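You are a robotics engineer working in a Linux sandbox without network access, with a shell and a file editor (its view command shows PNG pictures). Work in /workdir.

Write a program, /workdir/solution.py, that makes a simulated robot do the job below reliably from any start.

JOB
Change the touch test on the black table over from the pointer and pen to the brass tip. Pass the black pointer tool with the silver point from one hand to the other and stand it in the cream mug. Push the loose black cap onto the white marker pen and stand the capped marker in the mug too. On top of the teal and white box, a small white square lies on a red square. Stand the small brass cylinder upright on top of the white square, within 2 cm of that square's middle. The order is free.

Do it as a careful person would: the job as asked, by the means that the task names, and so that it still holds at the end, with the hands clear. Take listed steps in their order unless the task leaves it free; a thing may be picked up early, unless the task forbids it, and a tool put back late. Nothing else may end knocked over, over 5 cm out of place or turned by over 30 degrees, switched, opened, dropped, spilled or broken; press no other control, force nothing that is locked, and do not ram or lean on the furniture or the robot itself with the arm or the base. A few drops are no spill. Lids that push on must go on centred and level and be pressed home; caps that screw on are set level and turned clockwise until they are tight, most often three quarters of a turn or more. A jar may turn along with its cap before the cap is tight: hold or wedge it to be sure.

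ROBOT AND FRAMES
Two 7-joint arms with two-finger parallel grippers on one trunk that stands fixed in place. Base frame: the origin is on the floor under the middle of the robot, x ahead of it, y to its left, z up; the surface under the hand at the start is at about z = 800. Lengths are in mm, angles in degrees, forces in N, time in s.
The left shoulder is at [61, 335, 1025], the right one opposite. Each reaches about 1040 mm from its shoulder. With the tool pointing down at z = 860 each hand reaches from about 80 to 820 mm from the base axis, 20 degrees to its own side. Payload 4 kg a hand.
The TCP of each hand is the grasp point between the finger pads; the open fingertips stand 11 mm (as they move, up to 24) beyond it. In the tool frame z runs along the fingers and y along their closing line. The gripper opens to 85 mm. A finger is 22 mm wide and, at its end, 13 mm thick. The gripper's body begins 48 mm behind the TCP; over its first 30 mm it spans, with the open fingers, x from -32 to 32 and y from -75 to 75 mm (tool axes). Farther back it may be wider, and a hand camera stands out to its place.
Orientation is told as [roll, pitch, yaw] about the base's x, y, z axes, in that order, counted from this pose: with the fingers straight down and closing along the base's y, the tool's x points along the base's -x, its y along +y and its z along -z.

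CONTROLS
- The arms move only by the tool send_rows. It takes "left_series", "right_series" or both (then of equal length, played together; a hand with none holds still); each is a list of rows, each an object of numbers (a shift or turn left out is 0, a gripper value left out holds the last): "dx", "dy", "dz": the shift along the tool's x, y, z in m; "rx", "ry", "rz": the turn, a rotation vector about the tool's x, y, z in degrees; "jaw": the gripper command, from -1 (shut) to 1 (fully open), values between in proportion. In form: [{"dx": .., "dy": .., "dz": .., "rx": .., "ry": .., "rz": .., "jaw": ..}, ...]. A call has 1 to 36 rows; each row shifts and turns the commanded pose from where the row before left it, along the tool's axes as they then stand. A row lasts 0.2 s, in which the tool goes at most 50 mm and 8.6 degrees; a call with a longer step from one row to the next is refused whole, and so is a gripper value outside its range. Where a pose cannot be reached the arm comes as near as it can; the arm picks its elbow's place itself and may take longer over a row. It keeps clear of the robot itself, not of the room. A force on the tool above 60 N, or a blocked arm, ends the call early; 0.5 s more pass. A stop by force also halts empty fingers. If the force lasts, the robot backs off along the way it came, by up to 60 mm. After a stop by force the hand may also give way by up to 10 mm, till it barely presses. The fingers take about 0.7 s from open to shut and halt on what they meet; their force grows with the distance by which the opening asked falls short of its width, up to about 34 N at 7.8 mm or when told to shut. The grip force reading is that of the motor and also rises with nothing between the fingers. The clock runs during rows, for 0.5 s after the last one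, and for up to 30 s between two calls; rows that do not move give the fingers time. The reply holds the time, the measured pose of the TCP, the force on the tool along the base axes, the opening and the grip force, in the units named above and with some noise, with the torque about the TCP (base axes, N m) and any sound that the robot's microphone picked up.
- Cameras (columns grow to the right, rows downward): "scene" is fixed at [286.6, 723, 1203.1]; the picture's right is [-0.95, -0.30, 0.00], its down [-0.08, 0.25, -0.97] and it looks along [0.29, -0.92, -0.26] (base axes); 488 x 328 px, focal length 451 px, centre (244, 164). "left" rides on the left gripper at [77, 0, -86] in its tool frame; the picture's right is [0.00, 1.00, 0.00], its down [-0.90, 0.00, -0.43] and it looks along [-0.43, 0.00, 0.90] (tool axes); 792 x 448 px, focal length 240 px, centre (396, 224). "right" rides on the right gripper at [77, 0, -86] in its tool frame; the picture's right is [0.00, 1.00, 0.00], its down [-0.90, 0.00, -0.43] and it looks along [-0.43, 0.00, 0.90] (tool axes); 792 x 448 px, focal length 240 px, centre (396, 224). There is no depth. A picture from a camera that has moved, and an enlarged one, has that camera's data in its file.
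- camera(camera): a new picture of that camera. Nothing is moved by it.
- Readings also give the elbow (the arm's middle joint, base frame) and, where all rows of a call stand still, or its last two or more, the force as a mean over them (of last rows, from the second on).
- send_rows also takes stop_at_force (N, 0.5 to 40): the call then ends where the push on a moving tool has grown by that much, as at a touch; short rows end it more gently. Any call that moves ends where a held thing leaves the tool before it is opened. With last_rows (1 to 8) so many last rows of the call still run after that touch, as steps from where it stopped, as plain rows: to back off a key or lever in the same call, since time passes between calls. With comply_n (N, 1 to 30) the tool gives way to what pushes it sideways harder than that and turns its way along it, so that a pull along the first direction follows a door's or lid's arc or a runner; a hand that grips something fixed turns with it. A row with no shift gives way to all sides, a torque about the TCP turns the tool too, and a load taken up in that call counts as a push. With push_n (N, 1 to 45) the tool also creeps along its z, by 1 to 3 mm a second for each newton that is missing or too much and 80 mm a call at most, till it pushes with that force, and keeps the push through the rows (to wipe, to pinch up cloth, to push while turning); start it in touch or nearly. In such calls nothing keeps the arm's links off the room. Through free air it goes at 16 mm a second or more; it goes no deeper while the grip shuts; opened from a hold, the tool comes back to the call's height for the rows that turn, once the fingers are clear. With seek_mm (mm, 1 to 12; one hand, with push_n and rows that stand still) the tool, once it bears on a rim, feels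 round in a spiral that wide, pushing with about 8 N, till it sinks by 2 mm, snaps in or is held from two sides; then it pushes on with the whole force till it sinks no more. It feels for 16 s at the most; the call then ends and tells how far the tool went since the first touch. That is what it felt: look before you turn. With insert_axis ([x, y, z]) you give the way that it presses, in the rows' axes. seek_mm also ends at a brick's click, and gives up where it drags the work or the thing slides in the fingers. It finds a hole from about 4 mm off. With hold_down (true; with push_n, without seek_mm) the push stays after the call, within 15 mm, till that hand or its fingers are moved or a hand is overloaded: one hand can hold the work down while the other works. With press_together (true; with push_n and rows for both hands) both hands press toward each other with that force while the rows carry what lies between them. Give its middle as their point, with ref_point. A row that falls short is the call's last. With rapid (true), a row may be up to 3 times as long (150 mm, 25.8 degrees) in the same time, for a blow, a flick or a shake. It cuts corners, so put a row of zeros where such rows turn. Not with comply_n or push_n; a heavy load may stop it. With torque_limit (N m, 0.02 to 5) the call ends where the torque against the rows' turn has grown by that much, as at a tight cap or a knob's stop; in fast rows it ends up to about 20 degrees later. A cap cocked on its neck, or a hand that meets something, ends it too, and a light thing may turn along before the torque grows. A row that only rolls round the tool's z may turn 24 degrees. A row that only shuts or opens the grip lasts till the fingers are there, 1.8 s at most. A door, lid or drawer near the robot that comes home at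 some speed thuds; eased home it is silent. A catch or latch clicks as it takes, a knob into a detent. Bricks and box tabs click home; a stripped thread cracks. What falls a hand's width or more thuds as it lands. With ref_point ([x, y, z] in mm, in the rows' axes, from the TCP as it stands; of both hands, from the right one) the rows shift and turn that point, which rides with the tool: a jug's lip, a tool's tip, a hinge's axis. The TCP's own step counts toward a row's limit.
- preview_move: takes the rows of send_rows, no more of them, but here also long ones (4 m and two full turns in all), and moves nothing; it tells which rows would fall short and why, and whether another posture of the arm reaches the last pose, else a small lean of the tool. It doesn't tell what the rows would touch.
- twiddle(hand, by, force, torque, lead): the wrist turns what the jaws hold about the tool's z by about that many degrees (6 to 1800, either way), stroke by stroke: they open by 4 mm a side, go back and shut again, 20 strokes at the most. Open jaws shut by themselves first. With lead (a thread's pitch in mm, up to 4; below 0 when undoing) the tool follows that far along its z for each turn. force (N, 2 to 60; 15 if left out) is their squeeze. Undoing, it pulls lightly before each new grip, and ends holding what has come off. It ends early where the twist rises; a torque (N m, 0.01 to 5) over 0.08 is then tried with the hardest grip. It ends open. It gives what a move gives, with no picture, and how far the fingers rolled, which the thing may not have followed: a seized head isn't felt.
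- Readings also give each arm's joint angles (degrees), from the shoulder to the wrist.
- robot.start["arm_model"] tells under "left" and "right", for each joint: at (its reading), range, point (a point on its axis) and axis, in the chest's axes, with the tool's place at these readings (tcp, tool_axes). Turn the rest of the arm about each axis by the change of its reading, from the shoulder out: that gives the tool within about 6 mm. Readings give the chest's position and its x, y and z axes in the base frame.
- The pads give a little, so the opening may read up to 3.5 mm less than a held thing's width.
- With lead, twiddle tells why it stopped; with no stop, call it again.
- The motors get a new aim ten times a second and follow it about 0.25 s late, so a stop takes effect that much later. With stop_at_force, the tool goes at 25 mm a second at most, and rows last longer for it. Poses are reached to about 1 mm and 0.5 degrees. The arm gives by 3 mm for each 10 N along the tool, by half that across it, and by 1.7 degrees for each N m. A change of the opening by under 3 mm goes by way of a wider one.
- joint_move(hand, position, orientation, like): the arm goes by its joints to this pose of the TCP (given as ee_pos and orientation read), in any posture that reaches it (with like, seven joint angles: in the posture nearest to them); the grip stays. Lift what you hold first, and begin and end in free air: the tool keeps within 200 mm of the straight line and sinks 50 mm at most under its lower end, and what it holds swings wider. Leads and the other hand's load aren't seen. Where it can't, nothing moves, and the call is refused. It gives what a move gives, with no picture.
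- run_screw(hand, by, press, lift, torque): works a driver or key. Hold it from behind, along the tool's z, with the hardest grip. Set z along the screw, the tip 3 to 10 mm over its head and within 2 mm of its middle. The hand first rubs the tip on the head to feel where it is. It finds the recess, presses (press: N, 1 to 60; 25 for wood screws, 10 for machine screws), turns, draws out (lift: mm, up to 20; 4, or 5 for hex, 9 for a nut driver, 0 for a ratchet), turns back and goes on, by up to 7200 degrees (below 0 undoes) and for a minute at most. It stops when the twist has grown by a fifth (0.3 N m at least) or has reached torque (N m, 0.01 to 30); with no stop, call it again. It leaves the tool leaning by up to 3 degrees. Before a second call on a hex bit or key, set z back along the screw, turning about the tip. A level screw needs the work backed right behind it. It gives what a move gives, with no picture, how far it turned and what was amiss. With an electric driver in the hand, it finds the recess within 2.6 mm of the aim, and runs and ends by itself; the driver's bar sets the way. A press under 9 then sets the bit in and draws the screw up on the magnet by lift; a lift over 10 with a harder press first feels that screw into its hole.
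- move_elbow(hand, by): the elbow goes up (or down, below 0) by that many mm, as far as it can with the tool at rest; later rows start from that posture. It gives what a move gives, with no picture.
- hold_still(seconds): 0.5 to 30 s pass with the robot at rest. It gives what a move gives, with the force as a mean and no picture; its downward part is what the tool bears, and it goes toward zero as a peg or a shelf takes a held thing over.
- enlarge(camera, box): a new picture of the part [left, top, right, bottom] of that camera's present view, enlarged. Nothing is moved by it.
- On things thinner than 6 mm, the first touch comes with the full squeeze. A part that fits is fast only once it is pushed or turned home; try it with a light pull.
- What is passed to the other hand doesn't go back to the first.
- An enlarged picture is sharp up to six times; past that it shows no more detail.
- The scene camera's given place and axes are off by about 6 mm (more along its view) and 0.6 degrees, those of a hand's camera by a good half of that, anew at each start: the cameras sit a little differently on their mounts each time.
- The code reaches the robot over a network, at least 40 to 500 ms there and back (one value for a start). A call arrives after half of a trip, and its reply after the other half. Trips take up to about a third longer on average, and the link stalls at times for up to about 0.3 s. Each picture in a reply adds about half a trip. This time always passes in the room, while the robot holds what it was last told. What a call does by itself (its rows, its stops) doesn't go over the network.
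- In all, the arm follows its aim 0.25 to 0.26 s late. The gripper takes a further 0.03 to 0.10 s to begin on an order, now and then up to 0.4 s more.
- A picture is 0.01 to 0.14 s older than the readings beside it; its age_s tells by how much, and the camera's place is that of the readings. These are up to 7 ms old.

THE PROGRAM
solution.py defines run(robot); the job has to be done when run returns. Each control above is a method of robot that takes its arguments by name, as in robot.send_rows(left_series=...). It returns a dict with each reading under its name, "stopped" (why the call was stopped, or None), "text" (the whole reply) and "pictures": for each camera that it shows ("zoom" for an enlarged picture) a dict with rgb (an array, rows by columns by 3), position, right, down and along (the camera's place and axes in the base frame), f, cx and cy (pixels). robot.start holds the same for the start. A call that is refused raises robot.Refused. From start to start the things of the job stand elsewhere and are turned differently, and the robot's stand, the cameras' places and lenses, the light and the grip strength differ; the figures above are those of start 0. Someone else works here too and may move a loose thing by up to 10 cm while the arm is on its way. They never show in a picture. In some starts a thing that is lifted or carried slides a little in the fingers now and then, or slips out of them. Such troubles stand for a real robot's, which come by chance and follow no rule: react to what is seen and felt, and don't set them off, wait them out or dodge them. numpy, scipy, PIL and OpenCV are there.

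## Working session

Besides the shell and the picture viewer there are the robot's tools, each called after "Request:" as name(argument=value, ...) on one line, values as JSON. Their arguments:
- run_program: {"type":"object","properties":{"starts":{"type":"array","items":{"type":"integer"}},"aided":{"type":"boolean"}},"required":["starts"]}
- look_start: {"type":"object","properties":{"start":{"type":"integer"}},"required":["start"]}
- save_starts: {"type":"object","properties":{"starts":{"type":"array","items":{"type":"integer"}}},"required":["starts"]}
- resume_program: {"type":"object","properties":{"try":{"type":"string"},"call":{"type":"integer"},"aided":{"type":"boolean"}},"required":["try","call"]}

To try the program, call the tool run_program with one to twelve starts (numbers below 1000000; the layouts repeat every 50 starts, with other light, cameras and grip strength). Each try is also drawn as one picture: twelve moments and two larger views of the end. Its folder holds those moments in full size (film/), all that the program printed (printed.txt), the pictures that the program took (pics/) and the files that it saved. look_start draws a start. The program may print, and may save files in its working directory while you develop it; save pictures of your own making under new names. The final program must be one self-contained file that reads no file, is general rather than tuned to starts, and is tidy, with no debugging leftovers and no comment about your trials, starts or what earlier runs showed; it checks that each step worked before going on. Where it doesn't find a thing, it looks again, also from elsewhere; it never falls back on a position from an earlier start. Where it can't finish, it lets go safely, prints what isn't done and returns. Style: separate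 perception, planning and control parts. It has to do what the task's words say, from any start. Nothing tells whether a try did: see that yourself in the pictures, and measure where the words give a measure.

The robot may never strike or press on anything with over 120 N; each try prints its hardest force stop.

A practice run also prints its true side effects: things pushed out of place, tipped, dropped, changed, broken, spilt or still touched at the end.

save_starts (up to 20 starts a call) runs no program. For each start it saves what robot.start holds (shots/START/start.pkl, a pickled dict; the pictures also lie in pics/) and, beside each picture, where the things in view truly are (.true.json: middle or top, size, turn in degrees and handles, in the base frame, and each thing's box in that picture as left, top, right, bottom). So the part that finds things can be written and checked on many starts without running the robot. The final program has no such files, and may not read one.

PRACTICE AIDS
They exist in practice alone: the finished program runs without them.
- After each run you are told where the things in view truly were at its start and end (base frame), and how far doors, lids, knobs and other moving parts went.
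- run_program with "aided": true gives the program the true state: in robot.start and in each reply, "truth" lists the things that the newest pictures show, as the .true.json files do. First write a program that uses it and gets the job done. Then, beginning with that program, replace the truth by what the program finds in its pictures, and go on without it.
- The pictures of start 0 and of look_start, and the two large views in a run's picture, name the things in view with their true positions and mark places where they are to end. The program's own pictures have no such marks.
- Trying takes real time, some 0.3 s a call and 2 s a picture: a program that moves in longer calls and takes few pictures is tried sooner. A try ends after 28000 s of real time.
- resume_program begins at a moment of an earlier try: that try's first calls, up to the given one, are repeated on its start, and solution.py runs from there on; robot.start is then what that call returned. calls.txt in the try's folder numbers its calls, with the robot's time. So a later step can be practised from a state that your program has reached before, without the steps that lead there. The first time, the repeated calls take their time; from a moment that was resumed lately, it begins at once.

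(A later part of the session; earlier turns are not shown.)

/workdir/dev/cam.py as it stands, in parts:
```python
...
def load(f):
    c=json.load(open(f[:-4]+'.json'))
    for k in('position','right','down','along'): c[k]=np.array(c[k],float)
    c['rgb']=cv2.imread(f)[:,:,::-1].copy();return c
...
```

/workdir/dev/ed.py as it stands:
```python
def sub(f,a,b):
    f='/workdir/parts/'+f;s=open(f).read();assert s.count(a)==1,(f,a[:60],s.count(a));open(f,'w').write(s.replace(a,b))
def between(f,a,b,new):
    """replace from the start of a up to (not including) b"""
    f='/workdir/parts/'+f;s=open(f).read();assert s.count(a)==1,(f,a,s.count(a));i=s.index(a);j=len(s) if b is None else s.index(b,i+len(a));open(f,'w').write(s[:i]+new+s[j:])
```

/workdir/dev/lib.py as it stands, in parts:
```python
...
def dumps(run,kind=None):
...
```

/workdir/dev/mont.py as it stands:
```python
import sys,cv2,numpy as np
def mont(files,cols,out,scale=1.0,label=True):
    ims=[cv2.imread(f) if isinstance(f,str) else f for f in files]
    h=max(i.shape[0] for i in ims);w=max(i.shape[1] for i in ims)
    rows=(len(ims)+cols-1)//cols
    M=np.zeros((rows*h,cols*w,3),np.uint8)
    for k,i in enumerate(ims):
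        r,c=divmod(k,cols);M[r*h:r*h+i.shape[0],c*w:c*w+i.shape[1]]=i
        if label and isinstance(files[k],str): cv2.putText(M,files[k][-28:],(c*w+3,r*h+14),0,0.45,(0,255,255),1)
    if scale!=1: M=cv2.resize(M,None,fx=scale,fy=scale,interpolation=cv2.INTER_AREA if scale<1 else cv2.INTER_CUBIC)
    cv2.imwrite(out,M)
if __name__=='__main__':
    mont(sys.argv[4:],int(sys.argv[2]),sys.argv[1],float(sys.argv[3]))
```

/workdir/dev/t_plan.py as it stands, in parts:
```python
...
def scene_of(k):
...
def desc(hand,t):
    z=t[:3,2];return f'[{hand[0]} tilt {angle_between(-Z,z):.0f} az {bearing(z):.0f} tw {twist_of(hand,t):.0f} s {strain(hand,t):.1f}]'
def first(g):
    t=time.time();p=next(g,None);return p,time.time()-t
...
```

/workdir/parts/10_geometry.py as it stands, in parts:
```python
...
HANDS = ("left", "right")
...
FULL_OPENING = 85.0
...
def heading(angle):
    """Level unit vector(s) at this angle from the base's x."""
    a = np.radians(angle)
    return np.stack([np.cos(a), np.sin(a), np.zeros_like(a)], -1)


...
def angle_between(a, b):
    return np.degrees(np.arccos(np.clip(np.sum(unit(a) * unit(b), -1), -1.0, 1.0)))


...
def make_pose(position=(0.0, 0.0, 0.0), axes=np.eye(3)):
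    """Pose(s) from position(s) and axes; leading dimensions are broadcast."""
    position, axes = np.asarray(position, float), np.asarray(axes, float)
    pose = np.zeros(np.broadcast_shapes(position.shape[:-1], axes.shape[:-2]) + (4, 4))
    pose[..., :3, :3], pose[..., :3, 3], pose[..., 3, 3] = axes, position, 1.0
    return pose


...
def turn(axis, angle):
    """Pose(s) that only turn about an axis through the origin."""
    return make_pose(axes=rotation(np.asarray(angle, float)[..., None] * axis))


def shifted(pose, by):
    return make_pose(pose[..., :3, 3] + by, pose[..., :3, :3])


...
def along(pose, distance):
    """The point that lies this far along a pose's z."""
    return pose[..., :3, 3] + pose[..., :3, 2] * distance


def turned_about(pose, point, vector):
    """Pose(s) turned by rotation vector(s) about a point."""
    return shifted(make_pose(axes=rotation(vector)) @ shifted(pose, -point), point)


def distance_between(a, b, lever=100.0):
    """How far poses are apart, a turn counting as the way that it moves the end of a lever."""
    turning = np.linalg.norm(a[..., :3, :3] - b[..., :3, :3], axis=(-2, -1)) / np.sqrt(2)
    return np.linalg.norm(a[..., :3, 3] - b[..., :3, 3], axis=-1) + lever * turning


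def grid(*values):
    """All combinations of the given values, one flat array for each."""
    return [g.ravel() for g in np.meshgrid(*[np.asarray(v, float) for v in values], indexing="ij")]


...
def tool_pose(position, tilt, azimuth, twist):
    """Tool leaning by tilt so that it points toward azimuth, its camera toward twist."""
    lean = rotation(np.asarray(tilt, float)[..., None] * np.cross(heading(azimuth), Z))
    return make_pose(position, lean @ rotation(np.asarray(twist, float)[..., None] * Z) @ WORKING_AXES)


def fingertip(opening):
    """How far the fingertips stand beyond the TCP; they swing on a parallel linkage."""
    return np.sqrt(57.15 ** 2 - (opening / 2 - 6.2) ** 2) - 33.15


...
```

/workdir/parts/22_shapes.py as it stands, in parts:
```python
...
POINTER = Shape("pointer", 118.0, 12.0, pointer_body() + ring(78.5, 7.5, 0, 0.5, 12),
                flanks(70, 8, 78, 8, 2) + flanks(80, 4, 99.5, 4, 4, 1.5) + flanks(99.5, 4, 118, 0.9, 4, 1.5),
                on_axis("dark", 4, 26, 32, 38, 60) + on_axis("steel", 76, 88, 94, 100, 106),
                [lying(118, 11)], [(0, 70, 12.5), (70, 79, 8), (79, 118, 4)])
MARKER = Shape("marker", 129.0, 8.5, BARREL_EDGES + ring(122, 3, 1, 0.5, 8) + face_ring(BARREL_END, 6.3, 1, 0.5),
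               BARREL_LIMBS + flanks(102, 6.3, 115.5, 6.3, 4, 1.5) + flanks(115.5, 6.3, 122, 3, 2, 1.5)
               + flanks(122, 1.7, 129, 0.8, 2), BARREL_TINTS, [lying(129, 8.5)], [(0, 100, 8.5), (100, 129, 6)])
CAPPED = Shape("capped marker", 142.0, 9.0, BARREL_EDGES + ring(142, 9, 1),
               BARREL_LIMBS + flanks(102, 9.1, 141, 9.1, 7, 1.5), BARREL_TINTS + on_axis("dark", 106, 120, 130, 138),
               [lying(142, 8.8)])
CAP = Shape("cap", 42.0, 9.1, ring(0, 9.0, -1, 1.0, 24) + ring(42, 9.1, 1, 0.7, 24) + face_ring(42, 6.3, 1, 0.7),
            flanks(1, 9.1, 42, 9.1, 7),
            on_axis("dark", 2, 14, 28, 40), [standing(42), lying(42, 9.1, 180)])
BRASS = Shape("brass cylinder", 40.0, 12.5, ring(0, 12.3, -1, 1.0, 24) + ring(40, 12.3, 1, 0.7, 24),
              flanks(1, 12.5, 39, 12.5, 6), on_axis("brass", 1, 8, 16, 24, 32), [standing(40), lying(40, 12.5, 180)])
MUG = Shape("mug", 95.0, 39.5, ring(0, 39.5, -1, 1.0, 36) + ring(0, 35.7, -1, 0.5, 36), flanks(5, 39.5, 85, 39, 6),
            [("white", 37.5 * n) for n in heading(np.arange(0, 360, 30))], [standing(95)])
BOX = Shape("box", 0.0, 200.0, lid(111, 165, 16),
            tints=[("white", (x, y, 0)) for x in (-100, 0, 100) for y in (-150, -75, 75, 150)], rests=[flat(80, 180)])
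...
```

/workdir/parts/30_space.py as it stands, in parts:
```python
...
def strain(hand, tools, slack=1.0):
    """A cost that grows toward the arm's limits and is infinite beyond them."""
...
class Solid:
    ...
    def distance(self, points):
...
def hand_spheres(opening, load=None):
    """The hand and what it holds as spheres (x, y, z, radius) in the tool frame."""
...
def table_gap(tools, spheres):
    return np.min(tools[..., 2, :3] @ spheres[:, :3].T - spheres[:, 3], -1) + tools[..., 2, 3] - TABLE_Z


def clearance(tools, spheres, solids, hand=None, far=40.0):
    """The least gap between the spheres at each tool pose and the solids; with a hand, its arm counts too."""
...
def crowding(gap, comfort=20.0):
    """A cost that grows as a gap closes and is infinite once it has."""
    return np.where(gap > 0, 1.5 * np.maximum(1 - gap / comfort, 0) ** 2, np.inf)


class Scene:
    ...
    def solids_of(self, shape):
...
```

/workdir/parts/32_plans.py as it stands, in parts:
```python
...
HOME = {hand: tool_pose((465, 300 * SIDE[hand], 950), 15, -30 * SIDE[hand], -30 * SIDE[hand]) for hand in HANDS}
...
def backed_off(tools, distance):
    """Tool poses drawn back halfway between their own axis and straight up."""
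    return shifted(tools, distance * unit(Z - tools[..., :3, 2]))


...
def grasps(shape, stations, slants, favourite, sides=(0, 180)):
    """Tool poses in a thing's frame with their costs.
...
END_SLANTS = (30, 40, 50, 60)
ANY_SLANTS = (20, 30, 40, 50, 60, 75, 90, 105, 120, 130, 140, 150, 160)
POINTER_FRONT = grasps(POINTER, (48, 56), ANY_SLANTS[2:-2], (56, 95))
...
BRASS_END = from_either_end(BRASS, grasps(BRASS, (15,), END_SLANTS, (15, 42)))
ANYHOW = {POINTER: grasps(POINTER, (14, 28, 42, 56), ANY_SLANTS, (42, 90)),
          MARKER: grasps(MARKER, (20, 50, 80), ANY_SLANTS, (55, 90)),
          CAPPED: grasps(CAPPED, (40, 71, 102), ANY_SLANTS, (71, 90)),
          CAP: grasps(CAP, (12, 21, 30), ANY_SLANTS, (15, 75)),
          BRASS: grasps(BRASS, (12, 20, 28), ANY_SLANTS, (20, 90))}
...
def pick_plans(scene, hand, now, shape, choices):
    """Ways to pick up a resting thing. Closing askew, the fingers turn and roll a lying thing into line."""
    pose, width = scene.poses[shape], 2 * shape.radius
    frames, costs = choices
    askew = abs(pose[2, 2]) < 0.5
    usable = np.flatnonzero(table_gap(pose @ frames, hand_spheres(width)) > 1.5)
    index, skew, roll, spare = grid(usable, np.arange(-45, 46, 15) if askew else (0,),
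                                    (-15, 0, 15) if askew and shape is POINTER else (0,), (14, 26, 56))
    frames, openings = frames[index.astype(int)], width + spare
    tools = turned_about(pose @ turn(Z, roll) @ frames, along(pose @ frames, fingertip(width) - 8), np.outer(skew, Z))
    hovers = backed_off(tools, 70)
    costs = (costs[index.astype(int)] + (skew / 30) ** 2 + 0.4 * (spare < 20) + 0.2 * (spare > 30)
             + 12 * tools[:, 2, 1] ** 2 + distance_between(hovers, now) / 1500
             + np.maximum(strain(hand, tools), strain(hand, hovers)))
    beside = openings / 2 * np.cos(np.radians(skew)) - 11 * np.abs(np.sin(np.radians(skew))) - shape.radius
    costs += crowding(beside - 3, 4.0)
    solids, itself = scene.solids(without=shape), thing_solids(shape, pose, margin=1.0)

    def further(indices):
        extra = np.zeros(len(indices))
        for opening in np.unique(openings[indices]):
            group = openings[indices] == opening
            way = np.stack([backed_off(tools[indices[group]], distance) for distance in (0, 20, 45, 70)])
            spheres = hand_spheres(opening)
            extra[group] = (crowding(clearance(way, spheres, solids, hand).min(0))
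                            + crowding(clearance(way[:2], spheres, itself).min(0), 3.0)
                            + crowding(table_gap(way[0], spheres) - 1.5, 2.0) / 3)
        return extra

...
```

```bash
cd /workdir && cat parts/60_job.py; cat dev/ed.py dev/build.sh dev/debug.py dev/lg.sh; ls dev runs shots
```

```text
# ======================================================================================
# The job
# ======================================================================================

LEAST_IN_MUG_SCORE = {POINTER: 0.12, CAPPED: 0.17}
SQUARE_TOLERANCE = 12.0
ROUNDS, TRIES = 5, 3


def exists(plans, limit=9.0):
    return any(plan.cost < limit for plan in itertools.islice(plans, 1))


class Job(Skills):
    """The three tasks. Each goes on from the present state, so that it can be called again after trouble."""

    def __init__(self, robot):
        super().__init__(robot)
        self.receiver = None
        self.capped = False
        self.blocked_spots = []
        self.front_down = {}    # which way round each thing has been held over the mug

    def take_stock(self):
        views = self.survey()
        if self.recognise(BOX, views, BOX_AREA):
            self.recognise(WHITE_SQUARE, views, around(self.scene.poses[BOX][:3, 3], 150))
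        for shape in (MUG, MARKER, POINTER, BRASS, CAP):
            self.recognise(shape, views, WORK_AREA)
        self.find(BOX)

    def free_hands(self, *needed):
        for hand, load in list(self.scene.loads.items()):
            if load.shape not in needed:
                self.set_aside(hand)

    # The mug

    def mug_floor(self):
        self.find(MUG)
        return along(self.scene.poses[MUG], MUG_DEPTH)

    def mug_plans(self, hand, load):
        goals, costs = mug_goals(self.scene, load, self.blocked_spots)
        return put_plans(self.scene, hand, self.arms.tool(hand), load, goals, costs, MUG_DEPTH + 35)

    def check_mug(self, shape):
        """Look into the mug from several sides; returns whether a thing stands in it."""
        top, wides, views = self.mug_floor() + (MUG_DEPTH + 20) * Z, [], []
        for _ in range(4):
            hand = self.peer_at(top, used=[view.eye for view in wides], steepest=45)
            wides.append(self.eyes.wide(hand))
            views += self.eyes.close(wides[-1], outline_points(MUG, self.scene.poses[MUG]), 50.0)
            if len(views) < 2:
                continue
            self.confirm(MUG, wides[-2:])
            pose, score = fit_in_mug(shape, self.scene.poses[MUG], views[-2:], self.front_down[shape])
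            if score > LEAST_IN_MUG_SCORE[shape]:
                self.scene.poses[shape] = pose
                self.scene.last_seen.pop(shape, None)
                self.placed.add(shape)
                return True
        return False

    def stand_in_mug(self, shape, hands, ends, helpers=()):
        floor = self.mug_floor()
        if shape in self.front_down and shape in self.scene.last_seen and self.check_mug(shape):
            return
        hand = self.take(shape, hands, lambda h: fit_to_stand(h, shape, ends, floor),
                         lambda h, load: exists(self.mug_plans(h, load)), helpers)
        load = self.scene.loads[hand]
        plan = self.bring_over(hand, MUG, lambda: self.mug_plans(hand, load))
        self.front_down[shape] = load.grip[2, 2] > 0
        short = self.lower(plan)
        foot = along(self.held_pose(hand), shape.length * self.front_down[shape])
        self.recognise(MUG, [self.eyes.wide(OTHER[hand])], around(self.mug_floor(), 120))
        if short > 12 or np.linalg.norm((foot - self.mug_floor())[:2]) > MUG_BORE:
            self.blocked_spots.append(foot)
            self.arms.move(hand, [plan.hover])
            raise Trouble(f"the {shape.name} did not go down into the mug")
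        self.let_go(plan)
        self.blocked_spots.clear()
        self.scene.forget(shape)
        if not self.check_mug(shape):
            raise Trouble(f"the {shape.name} is not to be seen in the mug")

    def stow_pointer(self):
        self.free_hands(POINTER)
        self.mug_floor()
        if self.receiver is None:
            hands = [self.first_hand[POINTER]] if POINTER in self.first_hand else HANDS
            giver = self.take(POINTER, hands, lambda _: POINTER_FRONT,
                              lambda hand, load: exists(handover_plans(self.scene, hand, load)))
            load = self.take_over_pointer(giver)
            self.receiver = OTHER[giver]
            self.hand_on(giver, load)
        self.stand_in_mug(POINTER, [self.receiver], POINTER_BUTT)

    def cap_grasps(self, hand):
        """Grasps of the cap's closed end with which the capped marker can be stood in the mug."""
        frames, costs = CAP_END
        return frames, fit_to_stand(hand, CAPPED, (seated(0.0) @ frames, costs), self.mug_floor())[1]

    def choose_cap_hand(self):
        def effort(hand):
            ways = (self.ways_to_take(CAP, [hand], self.cap_grasps),
                    self.ways_to_take(MARKER, [OTHER[hand]], lambda _: MARKER_MIDDLE))
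            return sum(next((plan.cost for plan in way), 20.0) for way in ways)

        held = self.scene.holder(CAP) or OTHER.get(self.scene.holder(MARKER))
        if held:
            return held
        self.find(CAP)
        self.find(MARKER)
        return min(HANDS, key=effort)

    def stow_marker(self):
        self.free_hands(MARKER, CAP, CAPPED)
        if not self.capped:
            cap_hand = self.choose_cap_hand()
            marker_hand = OTHER[cap_hand]
            self.take(CAP, [cap_hand], self.cap_grasps, lambda _, load: load.grip[2, 2] > 0.1, [marker_hand])
            cap = self.scene.loads[cap_hand]
            self.take(MARKER, [marker_hand], lambda _: MARKER_MIDDLE,
                      lambda hand, load: exists(capping_plans(self.scene, hand, load, cap)), [cap_hand])
            if self.scene.holder(CAP) is None:
                return
            load = self.press_cap(marker_hand)
            self.capped = True
            self.hand_on(marker_hand, load)
        self.stand_in_mug(CAPPED, HANDS, CAPPED_END)

    # The white square

    def square_plans(self, hand, load):
        return put_plans(self.scene, hand, self.arms.tool(hand), load, *square_goals(self.scene, load), 35)

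    def brass_is_set(self):
        if BRASS not in self.scene.poses:
            return False
        brass, square = self.scene.poses[BRASS], self.scene.poses[WHITE_SQUARE]
        offset = BRASS.middle(brass) - square[:3, 3] - BRASS.length / 2 * Z
        return abs(brass[2, 2]) > 0.95 and abs(offset[2]) < 3 and np.linalg.norm(offset) < SQUARE_TOLERANCE

    def check_square(self):
        """Look whether the brass cylinder stands on the white square."""
        square = self.scene.poses[WHITE_SQUARE][:3, 3]
        self.scene.poses[BRASS] = make_pose(square) @ BRASS.rests[0].pose
        self.placed.discard(BRASS)
        hand = self.peer_at(square + 20 * Z, steepest=60)
        self.confirm(BRASS, self.look(hand, BRASS, self.scene.poses[BRASS]))
        if self.brass_is_set():
            self.placed.add(BRASS)

    def set_brass(self):
        self.free_hands(BRASS)
        self.find(WHITE_SQUARE)
        if self.scene.holder(BRASS) is None:
            self.find(BRASS)
        if not self.brass_is_set():
            square = self.scene.poses[WHITE_SQUARE][:3, 3]
            hand = self.take(BRASS, HANDS, lambda h: fit_to_stand(h, BRASS, BRASS_END, square),
                             lambda h, load: exists(self.square_plans(h, load)))
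            plan = self.bring_over(hand, WHITE_SQUARE, lambda: self.square_plans(hand, self.scene.loads[hand]))
            if abs(self.lower(plan)) > 8:
                self.arms.move(hand, [plan.hover])
                raise Trouble("the brass cylinder did not come down on the white square")
            self.let_go(plan)
        self.check_square()

    # The whole

    def attempt(self, step, *arguments):
        try:
            step(*arguments)
        except (Trouble, self.arms.robot.Refused) as trouble:
            self.note_losses()
            print("Trouble:", trouble)

    def release(self, hand):
        """Set down whatever a hand still holds, if need be right where the hand is."""
        self.attempt(self.set_aside, hand)
        if self.scene.loads.pop(hand, None):
            tool = self.arms.tool(hand)
            self.arms.feel(hand, shifted(tool, (TABLE_Z - tool[2, 3]) * Z), 3.0)
            self.arms.set_opening(hand, self.arms.opening(hand) + 20)
            self.back_off(hand)

    def do(self):
        tasks = {POINTER: (self.stow_pointer, "the pointer is not passed over and standing in the mug"),
                 CAPPED: (self.stow_marker, "the marker is not capped and standing in the mug"),
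                 BRASS: (self.set_brass, "the brass cylinder is not standing on the white square")}
        self.attempt(self.take_stock)
        for _ in range(ROUNDS if BOX in self.scene.poses else 0):
            for shape, (task, _) in tasks.items():
                for _ in range(TRIES):
                    if shape not in self.placed:
                        self.attempt(task)
                self.attempt(self.free_hands)
            if self.placed == set(tasks):
                break
        for hand in HANDS:
            self.attempt(self.release, hand)
        for hand in HANDS:
            self.attempt(self.go_home, hand)
        missing = [report for shape, (_, report) in tasks.items() if shape not in self.placed]
        print("Not done: " + "; ".join(missing) if missing else "Done.")


def run(robot):
    Job(robot).do()
def sub(f,a,b):
    f='/workdir/parts/'+f;s=open(f).read();assert s.count(a)==1,(f,a[:60],s.count(a));open(f,'w').write(s.replace(a,b))
def between(f,a,b,new):
    """replace from the start of a up to (not including) b"""
    f='/workdir/parts/'+f;s=open(f).read();assert s.count(a)==1,(f,a,s.count(a));i=s.index(a);j=len(s) if b is None else s.index(b,i+len(a));open(f,'w').write(s[:i]+new+s[j:])
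#!/bin/bash
cd /workdir
if [ "$1" = final ]; then cat parts/*.py > solution.py; else cat parts/*.py dev/debug.py $1 > solution.py; fi
python3 -m pyflakes solution.py 2>/dev/null | head; python3 -c "import ast;ast.parse(open('solution.py').read())"; wc -l solution.py


# ---------------------------------------------------------------- development logging
import pickle, time, traceback
np.set_printoptions(precision=1, suppress=True, linewidth=250)
_LOG = open('log.txt', 'a')
_J = [None]
_DUMP = []
_NAMES = {'pointer': 'black pointer tool', 'marker': 'white marker pen', 'capped marker': 'white marker pen', 'cap': 'black marker cap',
          'brass cylinder': 'brass test cylinder', 'mug': 'mug', 'box': 'teal and white box', 'white square': 'white square'}
_T = {}
_N = [0]
def _log(*a):
    print(f"[{_N[0]} {_J[0].arms.reply.get('time_s', 0):.0f}s c{time.process_time():.0f}]", *a, file=_LOG, flush=True)
def _desc(hand, t):
    z = t[:3, 2]
    return f'{hand[0]}{t[:3,3].round()} tilt {angle_between(-Z,z):.0f} az {bearing(z):.0f} tw {twist_of(hand,t):.0f}'
def _gd(g):
    return f'o{g[:3,3]} ax{np.degrees(np.arctan2(g[0,2],g[2,2])):.1f}'
class _Spy:
    def __init__(self, robot):
        self._r, self.start, self.Refused = robot, robot.start, robot.Refused
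    def __getattr__(self, name):
        f = getattr(self._r, name)
        def call(**k):
            r = f(**k); _N[0] += 1
            for t in r.get('truth') or []: _T[t['name']] = t
            ex = [l for l in r['text'].split('\n') if l and not l.startswith(('left_', 'right_', 'chest', 'time_s')) and 'allow' not in l]
            if name == 'preview_move':
                if 'fall short' in r['text']: _log('  preview:', r['text'][:230].replace('\n', ' '))
            elif name not in ('camera', 'enlarge'):
                _J[0].arms.reply = r
                for h in HANDS:
                    if h + '_series' in k or k.get('hand') == h:
                        t = _J[0].arms.tool(h)
                        _log('   ', name[:4], len(k.get(h + '_series', [])), k.get('stop_at_force', ''), _desc(h, t), 'w', r[h + '_gripper_width'], r[h + '_grip_force'], 'F', r[h + '_ft_force'],
                             'q', np.round(r[h + '_joint angles']).astype(int).tolist(), 'de', int(np.linalg.norm(elbow_and_wrist(h, t)[0] - r[h + '_elbow'])), r['stopped'] or '', ex or '')
            return r
        return call
def _wrap(cls, name, before=None, after=None):
    f = getattr(cls, name)
    def g(self, *a, **k):
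        if before: before(self, *a, **k)
        try:
            r = f(self, *a, **k)
        except Trouble as e:
            if not getattr(e, 'seen', 0): e.seen = 1; _log('TROUBLE in', name, e)
            raise
        if after: after(self, r, *a, **k)
        return r
    setattr(cls, name, g)
def _nm(a): return ' '.join(x.name if isinstance(x, Shape) else x for x in a if isinstance(x, (Shape, str)))
for _n in 'pick lay_down bring_over take_over_pointer check_square press_cap aim_cap watch go_home let_go hand_on stow_pointer stow_marker set_brass check_mug confirm find lower'.split():
    if hasattr(Job, _n):
        _wrap(Job, _n, None if _n in ('find', 'go_home', 'confirm') else (lambda n: lambda s, *a, **k: _log(n, _nm(a)))(_n))
def _rec(s, r, shape, views, area):
    t = _T.get(_NAMES[shape.name]); p = s.scene.poses.get(shape)
    sc = None if p is None else round(fit_resting(shape, p, views, 0.3, 1.0)[1], 2)
    _log('  recognise', shape.name, r, sc, None if p is None else (shape.middle(p), round(float(bearing(p[:3, 2]))), round(p[2, 2])), t and (t['centre'], t['yaw'], t['tilt']))
    if not r: _dump('rec', shape=shape.name, views=views, area=area, pose=p, truth=t)
_wrap(Job, 'recognise', after=_rec)
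def _dump(kind, views, **k):
    vs = [dict(png=cv2.imencode('.png', v.rgb)[1], f=v.f, cx=v.cx, cy=v.cy, pose=v.pose, hand=v.hand, hands=v.hands) for v in views]
    with open('dump.pkl', 'ab') as f: pickle.dump(dict(kind=kind, n=_N[0], views=vs, **k), f)
_fit_held = fit_held
def fit_held(shape, grip, views, holder):
    g, s = _fit_held(shape, grip, views, holder)
    t = _T.get(_NAMES[shape.name]); w = _J[0].arms.tool(holder) @ g
    _log('  held', shape.name, holder, len(views), f'{s:.2f}', _gd(grip), '->', _gd(g), '| mid', along(w, 64.5 if shape is CAPPED else shape.length / 2), f'tilt {angle_between(w[:3,2], Z):.1f}', t and (t['centre'], t['yaw'], t['tilt']))
    _dump('held', views, shape=shape.name, grip=grip, fit=g, score=s, holder=holder, truth=t)
    return g, s
_fit_in_mug = fit_in_mug
def fit_in_mug(shape, mug, views, fd):
    p, s = _fit_in_mug(shape, mug, views, fd)
    t = _T.get(_NAMES[shape.name])
    _log('  in mug', shape.name, f'{s:.2f}', along(p, 64.5 if shape is CAPPED else shape.length / 2), f'tilt {angle_between(p[:3,2], Z):.1f}', t and (t['centre'], t['yaw'], t['tilt']))
    _dump('mug', views, shape=shape.name, mug=mug, fit=p, score=s, truth=t)
    return p, s
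_wrap(Job, 'approach', lambda s, p: _log('  plan', f'{p.cost:.1f}', _desc(p.hand, p.tool), p.opening, '' if p.grip is None else _gd(p.grip)))
def run(robot):
    job = _J[0] = Job(_Spy(robot))
    for t in robot.start.get('truth') or []: _T[t['name']] = t
    try:
        job.do()
    except Exception:
        _log(traceback.format_exc()); print(traceback.format_exc()[-600:])
    _log('END', [s.name for s in job.placed]); print('placed', len(job.placed), 'calls', _N[0], 'cpu', int(time.process_time()))
#!/bin/bash
# compact log: lg.sh run [all]
f=$(ls -d /workdir/runs/$1*)
for d in $f; do echo "== $d"; if [ -z "$2" ]; then grep -v '     send\|     hold' $d/log.txt | grep -v '\] watch\|\] let_go\|\] lower' | sed 's/array//g; s/  */ /g' | cut -c1-210; else sed 's/array//g; s/  */ /g' $d/log.txt| cut -c1-220; fi; done
dev:
build.sh
cal.pkl
cam.py
debug.py
e1.py
ed.py
head.py
lg.sh
lib.py
m1.png
m2.png
mont.py
o2.txt
parts_old
t_cal.py
t_det.py
t_dim.py
t_far.py
t_held.py
t_mug.py
t_mug2.py
t_plan.py
t_plan2.py
t_roles.py
t_speed.py
t_top.py
t_x.py
tab.py
v_held.py
v_lay.py
v_mug.py
v_x.py

runs:
003_start5
004_start2
005_start10
006_start0
006_start1
006_start11
006_start13
006_start15
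006_start17
006_start19
006_start23
006_start29
006_start3
006_start5
006_start7
007_start5
008_start5
009_start11
010_start13
010_start16
011_start10
011_start16
011_start5
011_start9
012_start1
012_start12
012_start24
012_start8

shots:
0
1
10
11
12
13
14
15
16
17
18
19
2
20
21
22
23
24
25
26
27
28
29
3
4
5
6
7
8
9
```

```bash
cd /workdir && ls runs/012_start12 && cat runs/012_start12/printed.txt | head -40; dev/lg.sh 012_start12 | sed -n '/set_brass/,$p' | cut -c1-200 | head -70
```

```text
calls.txt
dump.pkl
film
film.png
log.txt
pics
printed.txt
solution.py
Trouble: the right hand did not get through: stopped in row 9 (right hand): the held thing left the tool; the commanded pose is now the measured one
Trouble: the right hand did not get through: stopped in row 12 (right hand): the held thing left the tool; the commanded pose is now the measured one
Trouble: the brass cylinder slipped out of the fingers
Done.
placed 3 calls 244 cpu 66
[193 304s c59] set_brass 
[193 304s c59] pick brass cylinder
[195 310s c60] plan 0.4 l[478. 52. 835.] tilt 30 az -15 tw -15 51.0 o[ 7.5 -0. -1.3] ax-30.0
[199 313s c60] recognise brass cylinder True 0.75 (([484.2, 50.2, 820. ]), 0, -1) ([483.0, 51.0, 820.0], -39.0, 0)
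[205 323s c60] recognise brass cylinder True 0.59 (([484.1, 50. , 821.1]), -45, -1) ([483.0, 50.0, 820.0], -40.0, 0)
[207 327s c61] TROUBLE in pick the brass cylinder slipped out of the fingers
[207 327s c61] set_brass 
[210 330s c61] recognise brass cylinder True 0.45 (([499.9, 74.9, 812.5]), 39, 0) ([499.0, 76.0, 813.0], -51.0, 90)
[210 330s c61] pick brass cylinder
[210 330s c62] plan 1.4 l[486. 64. 828.] tilt 40 az 39 tw -141 51.0 o[11.5 0. 10. ] ax-50.0
[214 337s c63] recognise brass cylinder True 0.44 (([500.3, 74.9, 812.5]), 38, 0) ([499.0, 76.0, 813.0], -51.0, 90)
[219 346s c63] recognise brass cylinder True 0.36 (([495.5, 68.9, 813.7]), 42, 0) ([500.0, 75.0, 812.0], -51.0, 90)
[220 348s c63] bring_over left white square
[220 348s c63] plan 2.6 l[677. 243. 928.] tilt 50 az -20 tw -20 41.0 
[228 359s c65] held brass cylinder left 2 0.46 o[16.9 0. 5.4] ax-50.0 -> o[10.4 -1.1 14.4] ax-47.5 | mid [697. 238.1 944.1] tilt 176.3 ([696.0, 236.0, 944.0], 61.0, 176)
[230 359s c65] recognise white square True 0.41 (([690.5, 239.2, 897. ]), 0, 1) ([690.0, 240.0, 894.0], 0.0, 0)
[230 359s c65] plan 0.8 l[674. 244. 939.] tilt 48 az -22 tw -19 41.0 
[236 372s c65] check_square 
[242 379s c66] recognise brass cylinder True 0.56 (([687.5, 236.8, 917. ]), 0, -1) ([688.0, 237.0, 917.0], 59.0, 180)
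[244 382s c66] END ['capped marker', 'pointer', 'brass cylinder']
```

```bash
cd /workdir && cat dev/lib.py dev/t_plan.py dev/t_roles.py dev/t_det.py; python3 -c "
import json
d=json.load(open('shots/2/pics/000_left.true.json'))
print(json.dumps(d)[:2500])"
```

```text
import glob,pickle,time,sys
src=''.join(open(f).read() for f in sorted(glob.glob('/workdir/parts/*.py')))
exec(compile(src,'parts','exec'),globals())
np.set_printoptions(precision=2,suppress=True,linewidth=200)
def load_survey(d):
    S,T=pickle.load(open(d+'/shots.pkl','rb'))
    V=[]
    for tag,h,c,(p,R) in S:
        other=[s for s in S if s[0]==tag and s[1]!=h][0]
        v=View(c,h,{h:(make_pose(p,R),85.),OTHER[h]:(make_pose(*other[3]),85.)});v.tag=tag;V.append(v)
    return V,T
NAMES={'pointer':'black pointer tool','marker':'white marker pen','cap':'black marker cap','brass cylinder':'brass test cylinder','mug':'mug','box':'teal and white box','red square':'red test square','white square':'white square'}
def true_xy(shape,T):
    t=T[NAMES[shape.name]];c=np.array(t['centre'],float)
    if shape is MUG:c=c-17.8*heading(t['yaw'])
    return c[:2],t['yaw']+(90 if shape is MARKER else 0)
def draw(view,shape,pose,im=None,col=(0,255,0),k=1):
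    if im is None: im=cv2.resize(view.rgb[:,:,::-1],None,fx=k,fy=k)
    p,t,w=shape.outline(apply(inverse(pose[None]),[view.eye])[:,0])
    for q in view.project(apply(pose,p[0][w[0]>0])):
        if abs(q).max()<1e4: cv2.circle(im,tuple(np.round((q+.5)*k-.5).astype(int).tolist()),1,col,-1)
    return im
SH={s.name:s for s in (POINTER,MARKER,CAPPED,CAP,BRASS,MUG,BOX,WHITE_SQUARE,RED_SQUARE)}
def mkview(d):
    P=d['pose'];v=View(dict(rgb=cv2.imdecode(d['png'],1),f=d['f'],cx=d['cx'],cy=d['cy'],position=P[:3,3],right=P[:3,0],down=P[:3,1],along=P[:3,2]),d['hand'],d['hands']);return v
def dumps(run,kind=None):
    out=[]
    with open(f'/workdir/runs/{run}/dump.pkl','rb') as f:
        while True:
            try:d=pickle.load(f)
            except EOFError:break
            if kind in(None,d['kind']):
                d['views']=[mkview(v) for v in d['views']];d['shape']=SH[d['shape']];d['run']=run;out.append(d)
    return out
from mont import mont
from lib import *
import json
def truth(k):
    T={}
    for f in glob.glob(f'/workdir/shots/{k}/pics/*.true.json'):
        d=json.load(open(f))
        for t in (d if isinstance(d,list) else d.get('things',d)): T[t['name']]=t
    return T
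def scene_of(k):
    T=truth(k);s=Scene()
    for sh in(POINTER,MARKER,CAP,BRASS,MUG):
        xy,yaw=true_xy(sh,T)
        s.poses[sh]=make_pose((*xy,800))@turn(Z,yaw)@sh.rests[0].pose
        if sh is MUG:s.handle=yaw
    m=true_xy(MARKER,T)[0]
    s.poses[BOX]=make_pose((m[0]+81,m[1]+353,880))@turn(Z,-1);s.poses[WHITE_SQUARE]=make_pose((m[0]+68,m[1]+326,897))
    return s
def desc(hand,t):
    z=t[:3,2];return f'[{hand[0]} tilt {angle_between(-Z,z):.0f} az {bearing(z):.0f} tw {twist_of(hand,t):.0f} s {strain(hand,t):.1f}]'
def first(g):
    t=time.time();p=next(g,None);return p,time.time()-t
if __name__=='__main__':
  for k in map(int,sys.argv[1:]):
    s=scene_of(k);out=f'{k}: '
    for sh,ch,sk in((POINTER,POINTER_MIDDLE,(0,)),(POINTER,POINTER_ANYHOW,np.arange(-45,46,15)),(BRASS,BRASS_END,(0,)),(MARKER,MARKER_MIDDLE,(0,)),(CAP,CAP_END,(0,))):
        out+=f'\n   {sh.name[:6]}'
        for h in HANDS:
            p,dt=first(pick_plans(s,h,HOME[h],sh,ch,sk))
            out+=f' {dt:.1f}s '+('none' if p is None else f'{p.cost:.1f} o{p.opening:.0f}'+desc(h,p.tool))
    print(out)
from t_plan import *
for k in map(int,sys.argv[1:]):
    s=scene_of(k);P=s.poses[POINTER]
    out=f'{k:2d}'
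    for h in HANDS:
      for ch in (POINTER_FRONT,ANYHOW[POINTER]):
        p,dt=first(pick_plans(s,h,HOME[h],POINTER,ch))
        if p:
            g=inverse(p.grip)
            out+=f' | {dt:.0f}s {p.cost:.1f} {h[0]} tilt {angle_between(-Z,p.tool[:3,2]):.0f} s{strain(h,p.tool):.1f} st{along(g,20)[2]:.0f} sl{angle_between(g[:3,2],Z):.0f} sk{90-angle_between(p.tool[:3,1],P[:3,2]):.0f} ln{np.degrees(p.tool[2,1]):.0f} o{p.opening:.0f} gap{clearance(p.tool[None],hand_spheres(p.opening),s.solids(POINTER),h)[0]:.0f}'
            break
    print(out)
from lib import *
cal=pickle.load(open('/workdir/dev/cal.pkl','rb'))
tags=sys.argv[1].split(',')
for d in sorted(glob.glob('/workdir/runs/006_*')):
    V,T=load_survey(d)
    for v in V:v.correct(cal[d][v.hand])
    V=[v for v in V if v.tag in tags];out=d[-7:]+' ';t0=time.time()
    for sh,sup,area in((BOX,800,(500,900,50,450)),(RED_SQUARE,880,None),(WHITE_SQUARE,892,None),(CAP,800,(300,1000,-450,250)),(BRASS,800,(300,1000,-450,250))):
        xy,yaw=true_xy(sh,T)
        f=sorted(search(sh,V,area or around(xy+5,100 if sh is RED_SQUARE else 15),sup,6 if sh.length else 3),key=lambda c:-c[1])
        err=[np.linalg.norm(sh.middle(p)[:2]-xy) for p,s in f]
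        bad=[s for (p,s),e in zip(f,err) if e>25]
        out+=f'| {sh.name[:3]} {err[0]:.1f} {f[0][1]:.2f}/{max(bad+[0]):.2f} '
        if sh is BOX:out+=f'{wrap(bearing(f[0][0][:3,0])-yaw):.1f} '
        if sh.length:out+=f'{max(s for p,s in f if abs(p[2,2])<.5):.2f} '
    print(out,round(time.time()-t0))
{"time_s": 0.0, "things": [{"name": "black pointer tool", "centre": [850.0, -12.0, 811.0], "size": [118.0, 24.0, 22.0], "yaw": 68.0, "tilt": 0, "foot_top_z": [800.0, 822.0], "box": [305, 338, 359, 359]}, {"name": "mug", "centre": [722.0, -83.0, 847.0], "size": [116.0, 78.0, 95.0], "yaw": -174.0, "tilt": 0, "foot_top_z": [800.0, 895.0], "handles": [[669.0, -88.0, 855.0]], "box": [278, 310, 313, 368]}, {"name": "white marker pen", "centre": [572.0, -136.0, 808.0], "size": [17.0, 17.0, 129.0], "yaw": -2.0, "tilt": 90, "foot_top_z": [798.0, 818.0], "box": [204, 236, 282, 247]}, {"name": "brass test cylinder", "centre": [497.0, 126.0, 820.0], "size": [25.0, 25.0, 40.0], "yaw": 133.0, "tilt": 0, "foot_top_z": [800.0, 840.0], "box": [387, 192, 404, 215]}, {"name": "white square", "centre": [640.0, 190.0, 894.0], "size": [25.0, 25.0, 5.0], "yaw": 0.0, "tilt": 0, "foot_top_z": [892.0, 897.0], "box": [429, 301, 447, 316]}, {"name": "red test square", "centre": [640.0, 190.0, 886.0], "size": [40.0, 40.0, 12.0], "yaw": 0.0, "tilt": 0, "foot_top_z": [880.0, 892.0], "box": [423, 292, 451, 316]}, {"name": "teal and white box", "centre": [653.0, 217.0, 840.0], "size": [222.0, 330.0, 80.0], "yaw": -1.0, "tilt": 0, "foot_top_z": [800.0, 880.0], "box": [344, 222, 579, 355]}, {"name": "black marker cap", "centre": [449.0, -180.0, 821.0], "size": [21.0, 18.0, 42.0], "yaw": 0.0, "tilt": 0, "foot_top_z": [800.0, 842.0], "box": [168, 164, 203, 183]}, {"name": "lamp head", "centre": [648.0, 285.0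, 1375.0], "handles": [[609.0, 277.0, 1387.0]], "moves": "turns", "axis": [0.94, 0.33, 0.0], "pivot": [618.0, 376.0, 1364.0], "now": 0.0, "shut_open": [-25.0, 25.0]}, {"name": "camera lead", "centre": [828.0, 189.0, 1028.0], "corners": [[822.0, 296.0, 804.0], [708.0, 215.0, 1385.0], [886.0, 123.0, 1010.0], [904.0, 160.0, 909.0]], "top_z": 1408.0, "box": [398, 354, 471, 404]}, {"name": "lower lamp arm", "centre": [598.0, 513.0, 1084.0], "handles": [[609.0, 499.0, 1055.0]], "moves": "turns", "axis": [0.94, 0.33, 0.0], "pivot": [658.0, 428.0, 915.0], "now": 0.0, "shut_open": [-20.0, 20.0], "box": [611, 327, 792, 416]}, {"name": "lamp swivel foot", "centre": [658.0, 428.0, 890.0], "moves": "turns", "axis": [0.0, 0.0, 1.0], "pivot": [658.0, 428.0, 843.0], "now": 0.0, "shut_open": [-60.0, 60.0], "box": [555, 277, 620, 349]}, {"name": "upper lamp arm", "centre": [593.0, 519.0, 1245.0], "handles": [[601.0, 477.0, 1280.0]], "moves": "turns", "axis": [0.94, 0.33, 0.0], "pivot": [561.0, 570.0, 1195.0
```

```bash
cd /workdir/dev && cat > t_l2.py <<'E'
from t_plan import *
k=int(sys.argv[1]);s=scene_of(k);P=s.poses[POINTER]
solids=s.solids(POINTER)
print(P)
# brute force: fingertip mid at stations, any tilt/az/twist
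for h in HANDS:
  for st in (10,25,40,55,66,75,90,105):
    best=[]
    tilt,az,tw=grid(np.arange(0,71,5),np.arange(-90,91,10),np.arange(-180,180,10))
    T=tool_pose(np.zeros(3),tilt,az,tw)
    for op in (40,52):
      r=12 if st<70 else 8 if st<79 else 4
      c=along(P,st)
      T2=shifted(T,c-T[:,:3,2]*(fingertip(2*r)-4))
      sp=hand_spheres(op)
      g=np.minimum(table_gap(T2,hand_spheres(2*r)),table_gap(T2,sp))
      T2=shifted(T2,np.outer(np.maximum(1.5-g,0),Z))
      skew=90-angle_between(T2[:,:3,1],P[:3,2])
      lean=np.degrees(np.arcsin(T2[:,2,1]))
      ok=(np.abs(skew)<=50)&(np.abs(lean)<=25)&np.isfinite(strain(h,T2))&(1.5-g<6)
      idx=np.flatnonzero(ok)
      if not len(idx):continue
      cl=clearance(T2[idx],sp,solids,h)
      j=idx[np.argmax(cl)]
      best.append(f'o{op} n{len(idx)} cl{cl.max():.0f} sk{skew[j]:.0f} ln{lean[j]:.0f} up{1.5-g[j]:.0f}'+desc(h,T2[j]))
    print(h,st,*best)
E
python3 t_l2.py 2
```

```text
[[ -0.     0.93   0.37 827.9 ]
 [ -0.    -0.37   0.93 -66.7 ]
 [  1.     0.     0.   811.  ]
 [  0.     0.     0.     1.  ]]
left 10 o40 n40 cl-4 sk-42 ln-0 up1[l tilt 45 az -70 tw -70 s 0.9] o52 n40 cl-6 sk-49 ln7 up4[l tilt 45 az -70 tw -60 s 0.9]
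left 25 o40 n44 cl-0 sk-49 ln7 up4[l tilt 45 az -70 tw -60 s 0.9] o52 n44 cl-0 sk-49 ln7 up4[l tilt 45 az -70 tw -60 s 0.9]
left 40 o40 n50 cl6 sk-44 ln-6 up2[l tilt 35 az -60 tw -70 s 1.0] o52 n50 cl6 sk-44 ln-6 up2[l tilt 35 az -60 tw -70 s 1.0]
left 55 o40 n50 cl8 sk-44 ln-14 up6[l tilt 30 az -40 tw -70 s 0.8] o52 n50 cl8 sk-44 ln-14 up6[l tilt 30 az -40 tw -70 s 0.8]
left 66 o40 n43 cl4 sk-49 ln14 up6[l tilt 30 az -10 tw 20 s 0.8] o52 n43 cl4 sk-49 ln14 up6[l tilt 30 az -10 tw 20 s 0.8]
left 75 o40 n43 cl8 sk-49 ln10 up3[l tilt 30 az 0 tw 20 s 0.9] o52 n47 cl8 sk-49 ln10 up3[l tilt 30 az 0 tw 20 s 0.9]
left 90 o40 n46 cl7 sk-40 ln14 up6[l tilt 30 az 0 tw 30 s 0.9] o52 n52 cl7 sk-40 ln14 up5[l tilt 30 az 0 tw 30 s 0.9]
left 105 o40 n46 cl4 sk-44 ln-14 up6[l tilt 30 az -40 tw -70 s 0.9] o52 n52 cl4 sk-44 ln-14 up5[l tilt 30 az -40 tw -70 s 0.9]
right 10 o40 n324 cl-9 sk-49 ln7 up1[r tilt 20 az 0 tw 20 s 1.0] o52 n324 cl-9 sk-49 ln7 up1[r tilt 20 az 0 tw 20 s 1.0]
right 25 o40 n226 cl-1 sk-39 ln16 up5[r tilt 25 az -10 tw 30 s 0.9] o52 n226 cl-1 sk-39 ln16 up5[r tilt 25 az -10 tw 30 s 0.9]
right 40 o40 n203 cl5 sk-29 ln16 up5[r tilt 25 az 0 tw 40 s 0.9] o52 n203 cl5 sk-29 ln16 up5[r tilt 25 az 0 tw 40 s 0.9]
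right 55 o40 n177 cl9 sk-30 ln12 up4[r tilt 25 az 10 tw 40 s 1.0] o52 n177 cl8 sk-20 ln16 up5[r tilt 25 az 10 tw 50 s 1.0]
right 66 o40 n158 cl8 sk-30 ln14 up6[r tilt 30 az 10 tw 40 s 0.7] o52 n158 cl8 sk-30 ln14 up6[r tilt 30 az 10 tw 40 s 0.7]
right 75 o40 n134 cl8 sk-21 ln14 up6[r tilt 30 az 20 tw 50 s 0.7] o52 n145 cl8 sk-21 ln14 up5[r tilt 30 az 20 tw 50 s 0.7]
right 90 o40 n129 cl13 sk-20 ln10 up3[r tilt 30 az 30 tw 50 s 0.9] o52 n140 cl13 sk-11 ln14 up5[r tilt 30 az 30 tw 60 s 0.9]
right 105 o40 n95 cl12 sk-26 ln-6 up2[r tilt 35 az 50 tw 40 s 1.0] o52 n106 cl12 sk-26 ln-6 up2[r tilt 35 az 50 tw 40 s 1.0]
```

```bash
cd /workdir/dev && cat > t_x.py <<'E'
from t_plan import *
import lib
s=scene_of(2);P=s.poses[POINTER]
_bf=best_first
def bf(costs,further,batch=200,most=6000):
    print('n',len(costs),'finite',np.isfinite(costs).sum());return _bf(costs,further,batch,100000)
lib.best_first=bf
for h in HANDS:
    p,dt=first(pick_plans(s,h,HOME[h],POINTER,ANYHOW[POINTER]))
    print(dt,p and (p.cost,desc(h,p.tool),p.opening))
print(len(hand_spheres(40)),len(s.solids()))
E
python3 t_x.py
```

```text
n 14616 finite 291
0.25246119499206543 None
n 14616 finite 1480
1.171844482421875 None
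149 24
```

```bash
cd /workdir/dev && cp -r ../parts parts_012 && cat > e1.py <<'E'
from ed import *
between('32_plans.py','    index, skew, roll, spare = grid(usable','    solids, itself = scene.solids(without=shape)','''    index, skew, roll, spare = grid(usable, np.arange(-48, 49, 12) if askew else (0,),
                                    (-16, -8, 0, 8, 16) if askew and shape is POINTER else (0,), (6, 12))
    frames, costs = frames[index.astype(int)], costs[index.astype(int)]
    openings = 2 * (shape.radius + spare + 11 * np.abs(np.sin(np.radians(skew)))) / np.cos(np.radians(skew))
    openings = np.minimum(4 * np.ceil(openings / 4), FULL_OPENING)
    tools = turned_about(pose @ turn(Z, roll) @ frames, along(pose @ frames, fingertip(width) - 8), np.outer(skew, Z))
    hovers = backed_off(tools, 70)
    costs = (costs + (skew / 30) ** 2 + 0.4 * (spare < 10) + 12 * tools[:, 2, 1] ** 2 + distance_between(hovers, now) / 1500
             + np.maximum(strain(hand, tools), strain(hand, hovers)))
    for opening in np.unique(openings):
        group = (openings == opening) & np.isfinite(costs)
        costs[group] += crowding(table_gap(tools[group], hand_spheres(opening)) - 1.5, 2.0) / 3
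''')
sub('32_plans.py','''                            + crowding(clearance(way[:2], spheres, itself).min(0), 3.0)
                            + crowding(table_gap(way[0], spheres) - 1.5, 2.0) / 3)''','''                            + crowding(clearance(way[:2], spheres, itself).min(0), 3.0))''')
sub('32_plans.py','ANY_SLANTS = (20, 30, 40, 50, 60, 75, 90, 105, 120, 130, 140, 150, 160)','ANY_SLANTS = np.arange(20, 161, 10)')
E
python3 e1.py && python3 t_roles.py 2 1 8 12 24 0 18 17 21 19
```

```text
 2 | 0s 6.4 l tilt 31 s1.0 st56 sl120 sk-47 ln-8 o85 gap4 | 1s 6.2 r tilt 25 s1.0 st54 sl70 sk-23 ln16 o64 gap9
 1 | 0s 5.1 l tilt 41 s0.8 st57 sl130 sk-36 ln-8 o76 gap12
 8 | 0s 5.5 l tilt 41 s0.9 st57 sl130 sk-47 ln-8 o85 gap30 | 0s 5.1 r tilt 41 s1.0 st54 sl50 sk-24 ln8 o64 gap7
12 | 2s 5.9 l tilt 13 s0.6 st56 sl80 sk47 ln-8 o85 gap3 | 1s 5.4 r tilt 21 s0.7 st56 sl70 sk36 ln-8 o76 gap0
24 | 0s 5.5 l tilt 41 s0.9 st57 sl130 sk-47 ln-8 o85 gap30 | 0s 4.8 r tilt 41 s0.8 st55 sl50 sk-36 ln8 o76 gap35
 0 | 0s 5.1 l tilt 50 s0.8 st45 sl40 sk24 ln0 o64 gap6 | 0s 3.1 r tilt 13 s0.7 st48 sl80 sk12 ln8 o56 gap8
18 | 0s 5.0 l tilt 21 s0.9 st48 sl110 sk36 ln8 o76 gap3 | 0s 2.7 r tilt 10 s0.7 st48 sl100 sk0 ln-0 o48 gap3
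17 | 0s 3.0 l tilt 30 s0.2 st48 sl120 sk-12 ln-0 o56 gap2 | 0s 2.9 r tilt 21 s0.6 st57 sl110 sk-12 ln-8 o56 gap8
21 | 0s 4.0 l tilt 31 s0.5 st49 sl120 sk-24 ln-8 o64 gap4 | 0s 4.3 r tilt 31 s1.0 st56 sl60 sk-36 ln8 o76 gap18
19 | 1s 4.0 l tilt 41 s0.1 st60 sl130 sk-12 ln-8 o56 gap3 | 0s 3.5 r tilt 31 s0.0 st57 sl120 sk-24 ln-8 o64 gap3
```

```bash
cd /workdir/dev && cat > t_cover.py <<'E'
from t_plan import *
rng=np.random.default_rng(0)
for sh,where in ((POINTER,'mug'),(CAPPED,'mug'),(BRASS,'box'),(POINTER,'moved'),(MARKER,'moved'),(BRASS,'moved'),(CAP,'moved')):
    res=[];t0=time.time()
    while len(res)<24:
        s=scene_of(int(rng.integers(30)))
        if where=='mug':
            c=s.poses[MUG][:3,3]+heading(rng.uniform(0,360))*rng.uniform(50,140)
            if sh is CAPPED: s.poses.pop(MARKER);s.poses.pop(CAP);s.poses.pop(POINTER)
            pose=make_pose((c[0],c[1],800))@turn(Z,rng.uniform(0,360))@sh.rests[-1].pose
        elif where=='box':
            c=s.poses[BOX][:3,3]+rng.uniform((-220,-270,0),(0,100,0))
            pose=make_pose((c[0],c[1],800))@turn(Z,rng.uniform(0,360))@sh.rests[-1].pose
        else:
            pose=shifted(s.poses[sh],heading(rng.uniform(0,360))*rng.uniform(40,100))
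        pts=along(pose,np.linspace(0,sh.length,12)[:,None])
        if min(so.distance(pts).min()+so.margin for so in s.solids(sh))<sh.radius: continue
        s.poses[sh]=pose
        res.append([ (lambda p:p.cost if p else np.inf)(first(pick_plans(s,h,HOME[h],sh,ANYHOW[sh]))[0]) for h in HANDS])
    r=np.isfinite(res)
    print(sh.name,where,'any',r.any(1).mean().round(2),'left',r[:,0].mean().round(2),'right',r[:,1].mean().round(2),round(time.time()-t0),flush=True)
E
python3 t_cover.py
```

```text
pointer mug any 0.92 left 0.67 right 0.92 24
capped marker mug any 0.96 left 0.62 right 0.96 11
brass cylinder box any 0.96 left 0.92 right 0.96 37
pointer moved any 1.0 left 0.88 right 1.0 19
marker moved any 1.0 left 1.0 right 1.0 12
brass cylinder moved any 0.88 left 0.88 right 0.83 21
cap moved any 1.0 left 1.0 right 1.0 10
```

```bash
cd /workdir/dev && cat > t_cover2.py <<'E'
from t_plan import *
rng=np.random.default_rng(1)
sh=BRASS;n=0
wide=grasps(BRASS,(8,14,20,28),np.arange(0,161,10),(20,90))
while n<60:
        k=int(rng.integers(30));s=scene_of(k)
        pose=shifted(s.poses[sh],heading(rng.uniform(0,360))*rng.uniform(40,100))
        pts=along(pose,np.linspace(0,sh.length,12)[:,None])
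        d={o.name:min(so.distance(pts).min()+so.margin for so in s.solids_of(o))-sh.radius for o in s.poses if o is not sh}
        if min(d.values())<0: continue
        n+=1;s.poses[sh]=pose
        r=[ (lambda p:p.cost if p else np.inf)(first(pick_plans(s,h,HOME[h],sh,BRASS_END))[0]) for h in HANDS]
        if min(r)<np.inf: continue
        r2=[[ (lambda p:round(p.cost,1) if p else np.inf)(first(pick_plans(s,h,HOME[h],sh,ch))[0]) for h in HANDS] for ch in (ANYHOW[sh],wide)]
        print(k,pose[:2,3],{a:round(b) for a,b in d.items() if b<70},r2)
E
python3 t_cover2.py
```

```text
27 [ 732.68 -110.95] {'mug': 1} [[inf, inf], [inf, inf]]
22 [785.27 115.89] {'box': 11} [[inf, inf], [inf, inf]]
17 [ 690.54 -103.27] {'mug': 6} [[inf, inf], [inf, inf]]
```

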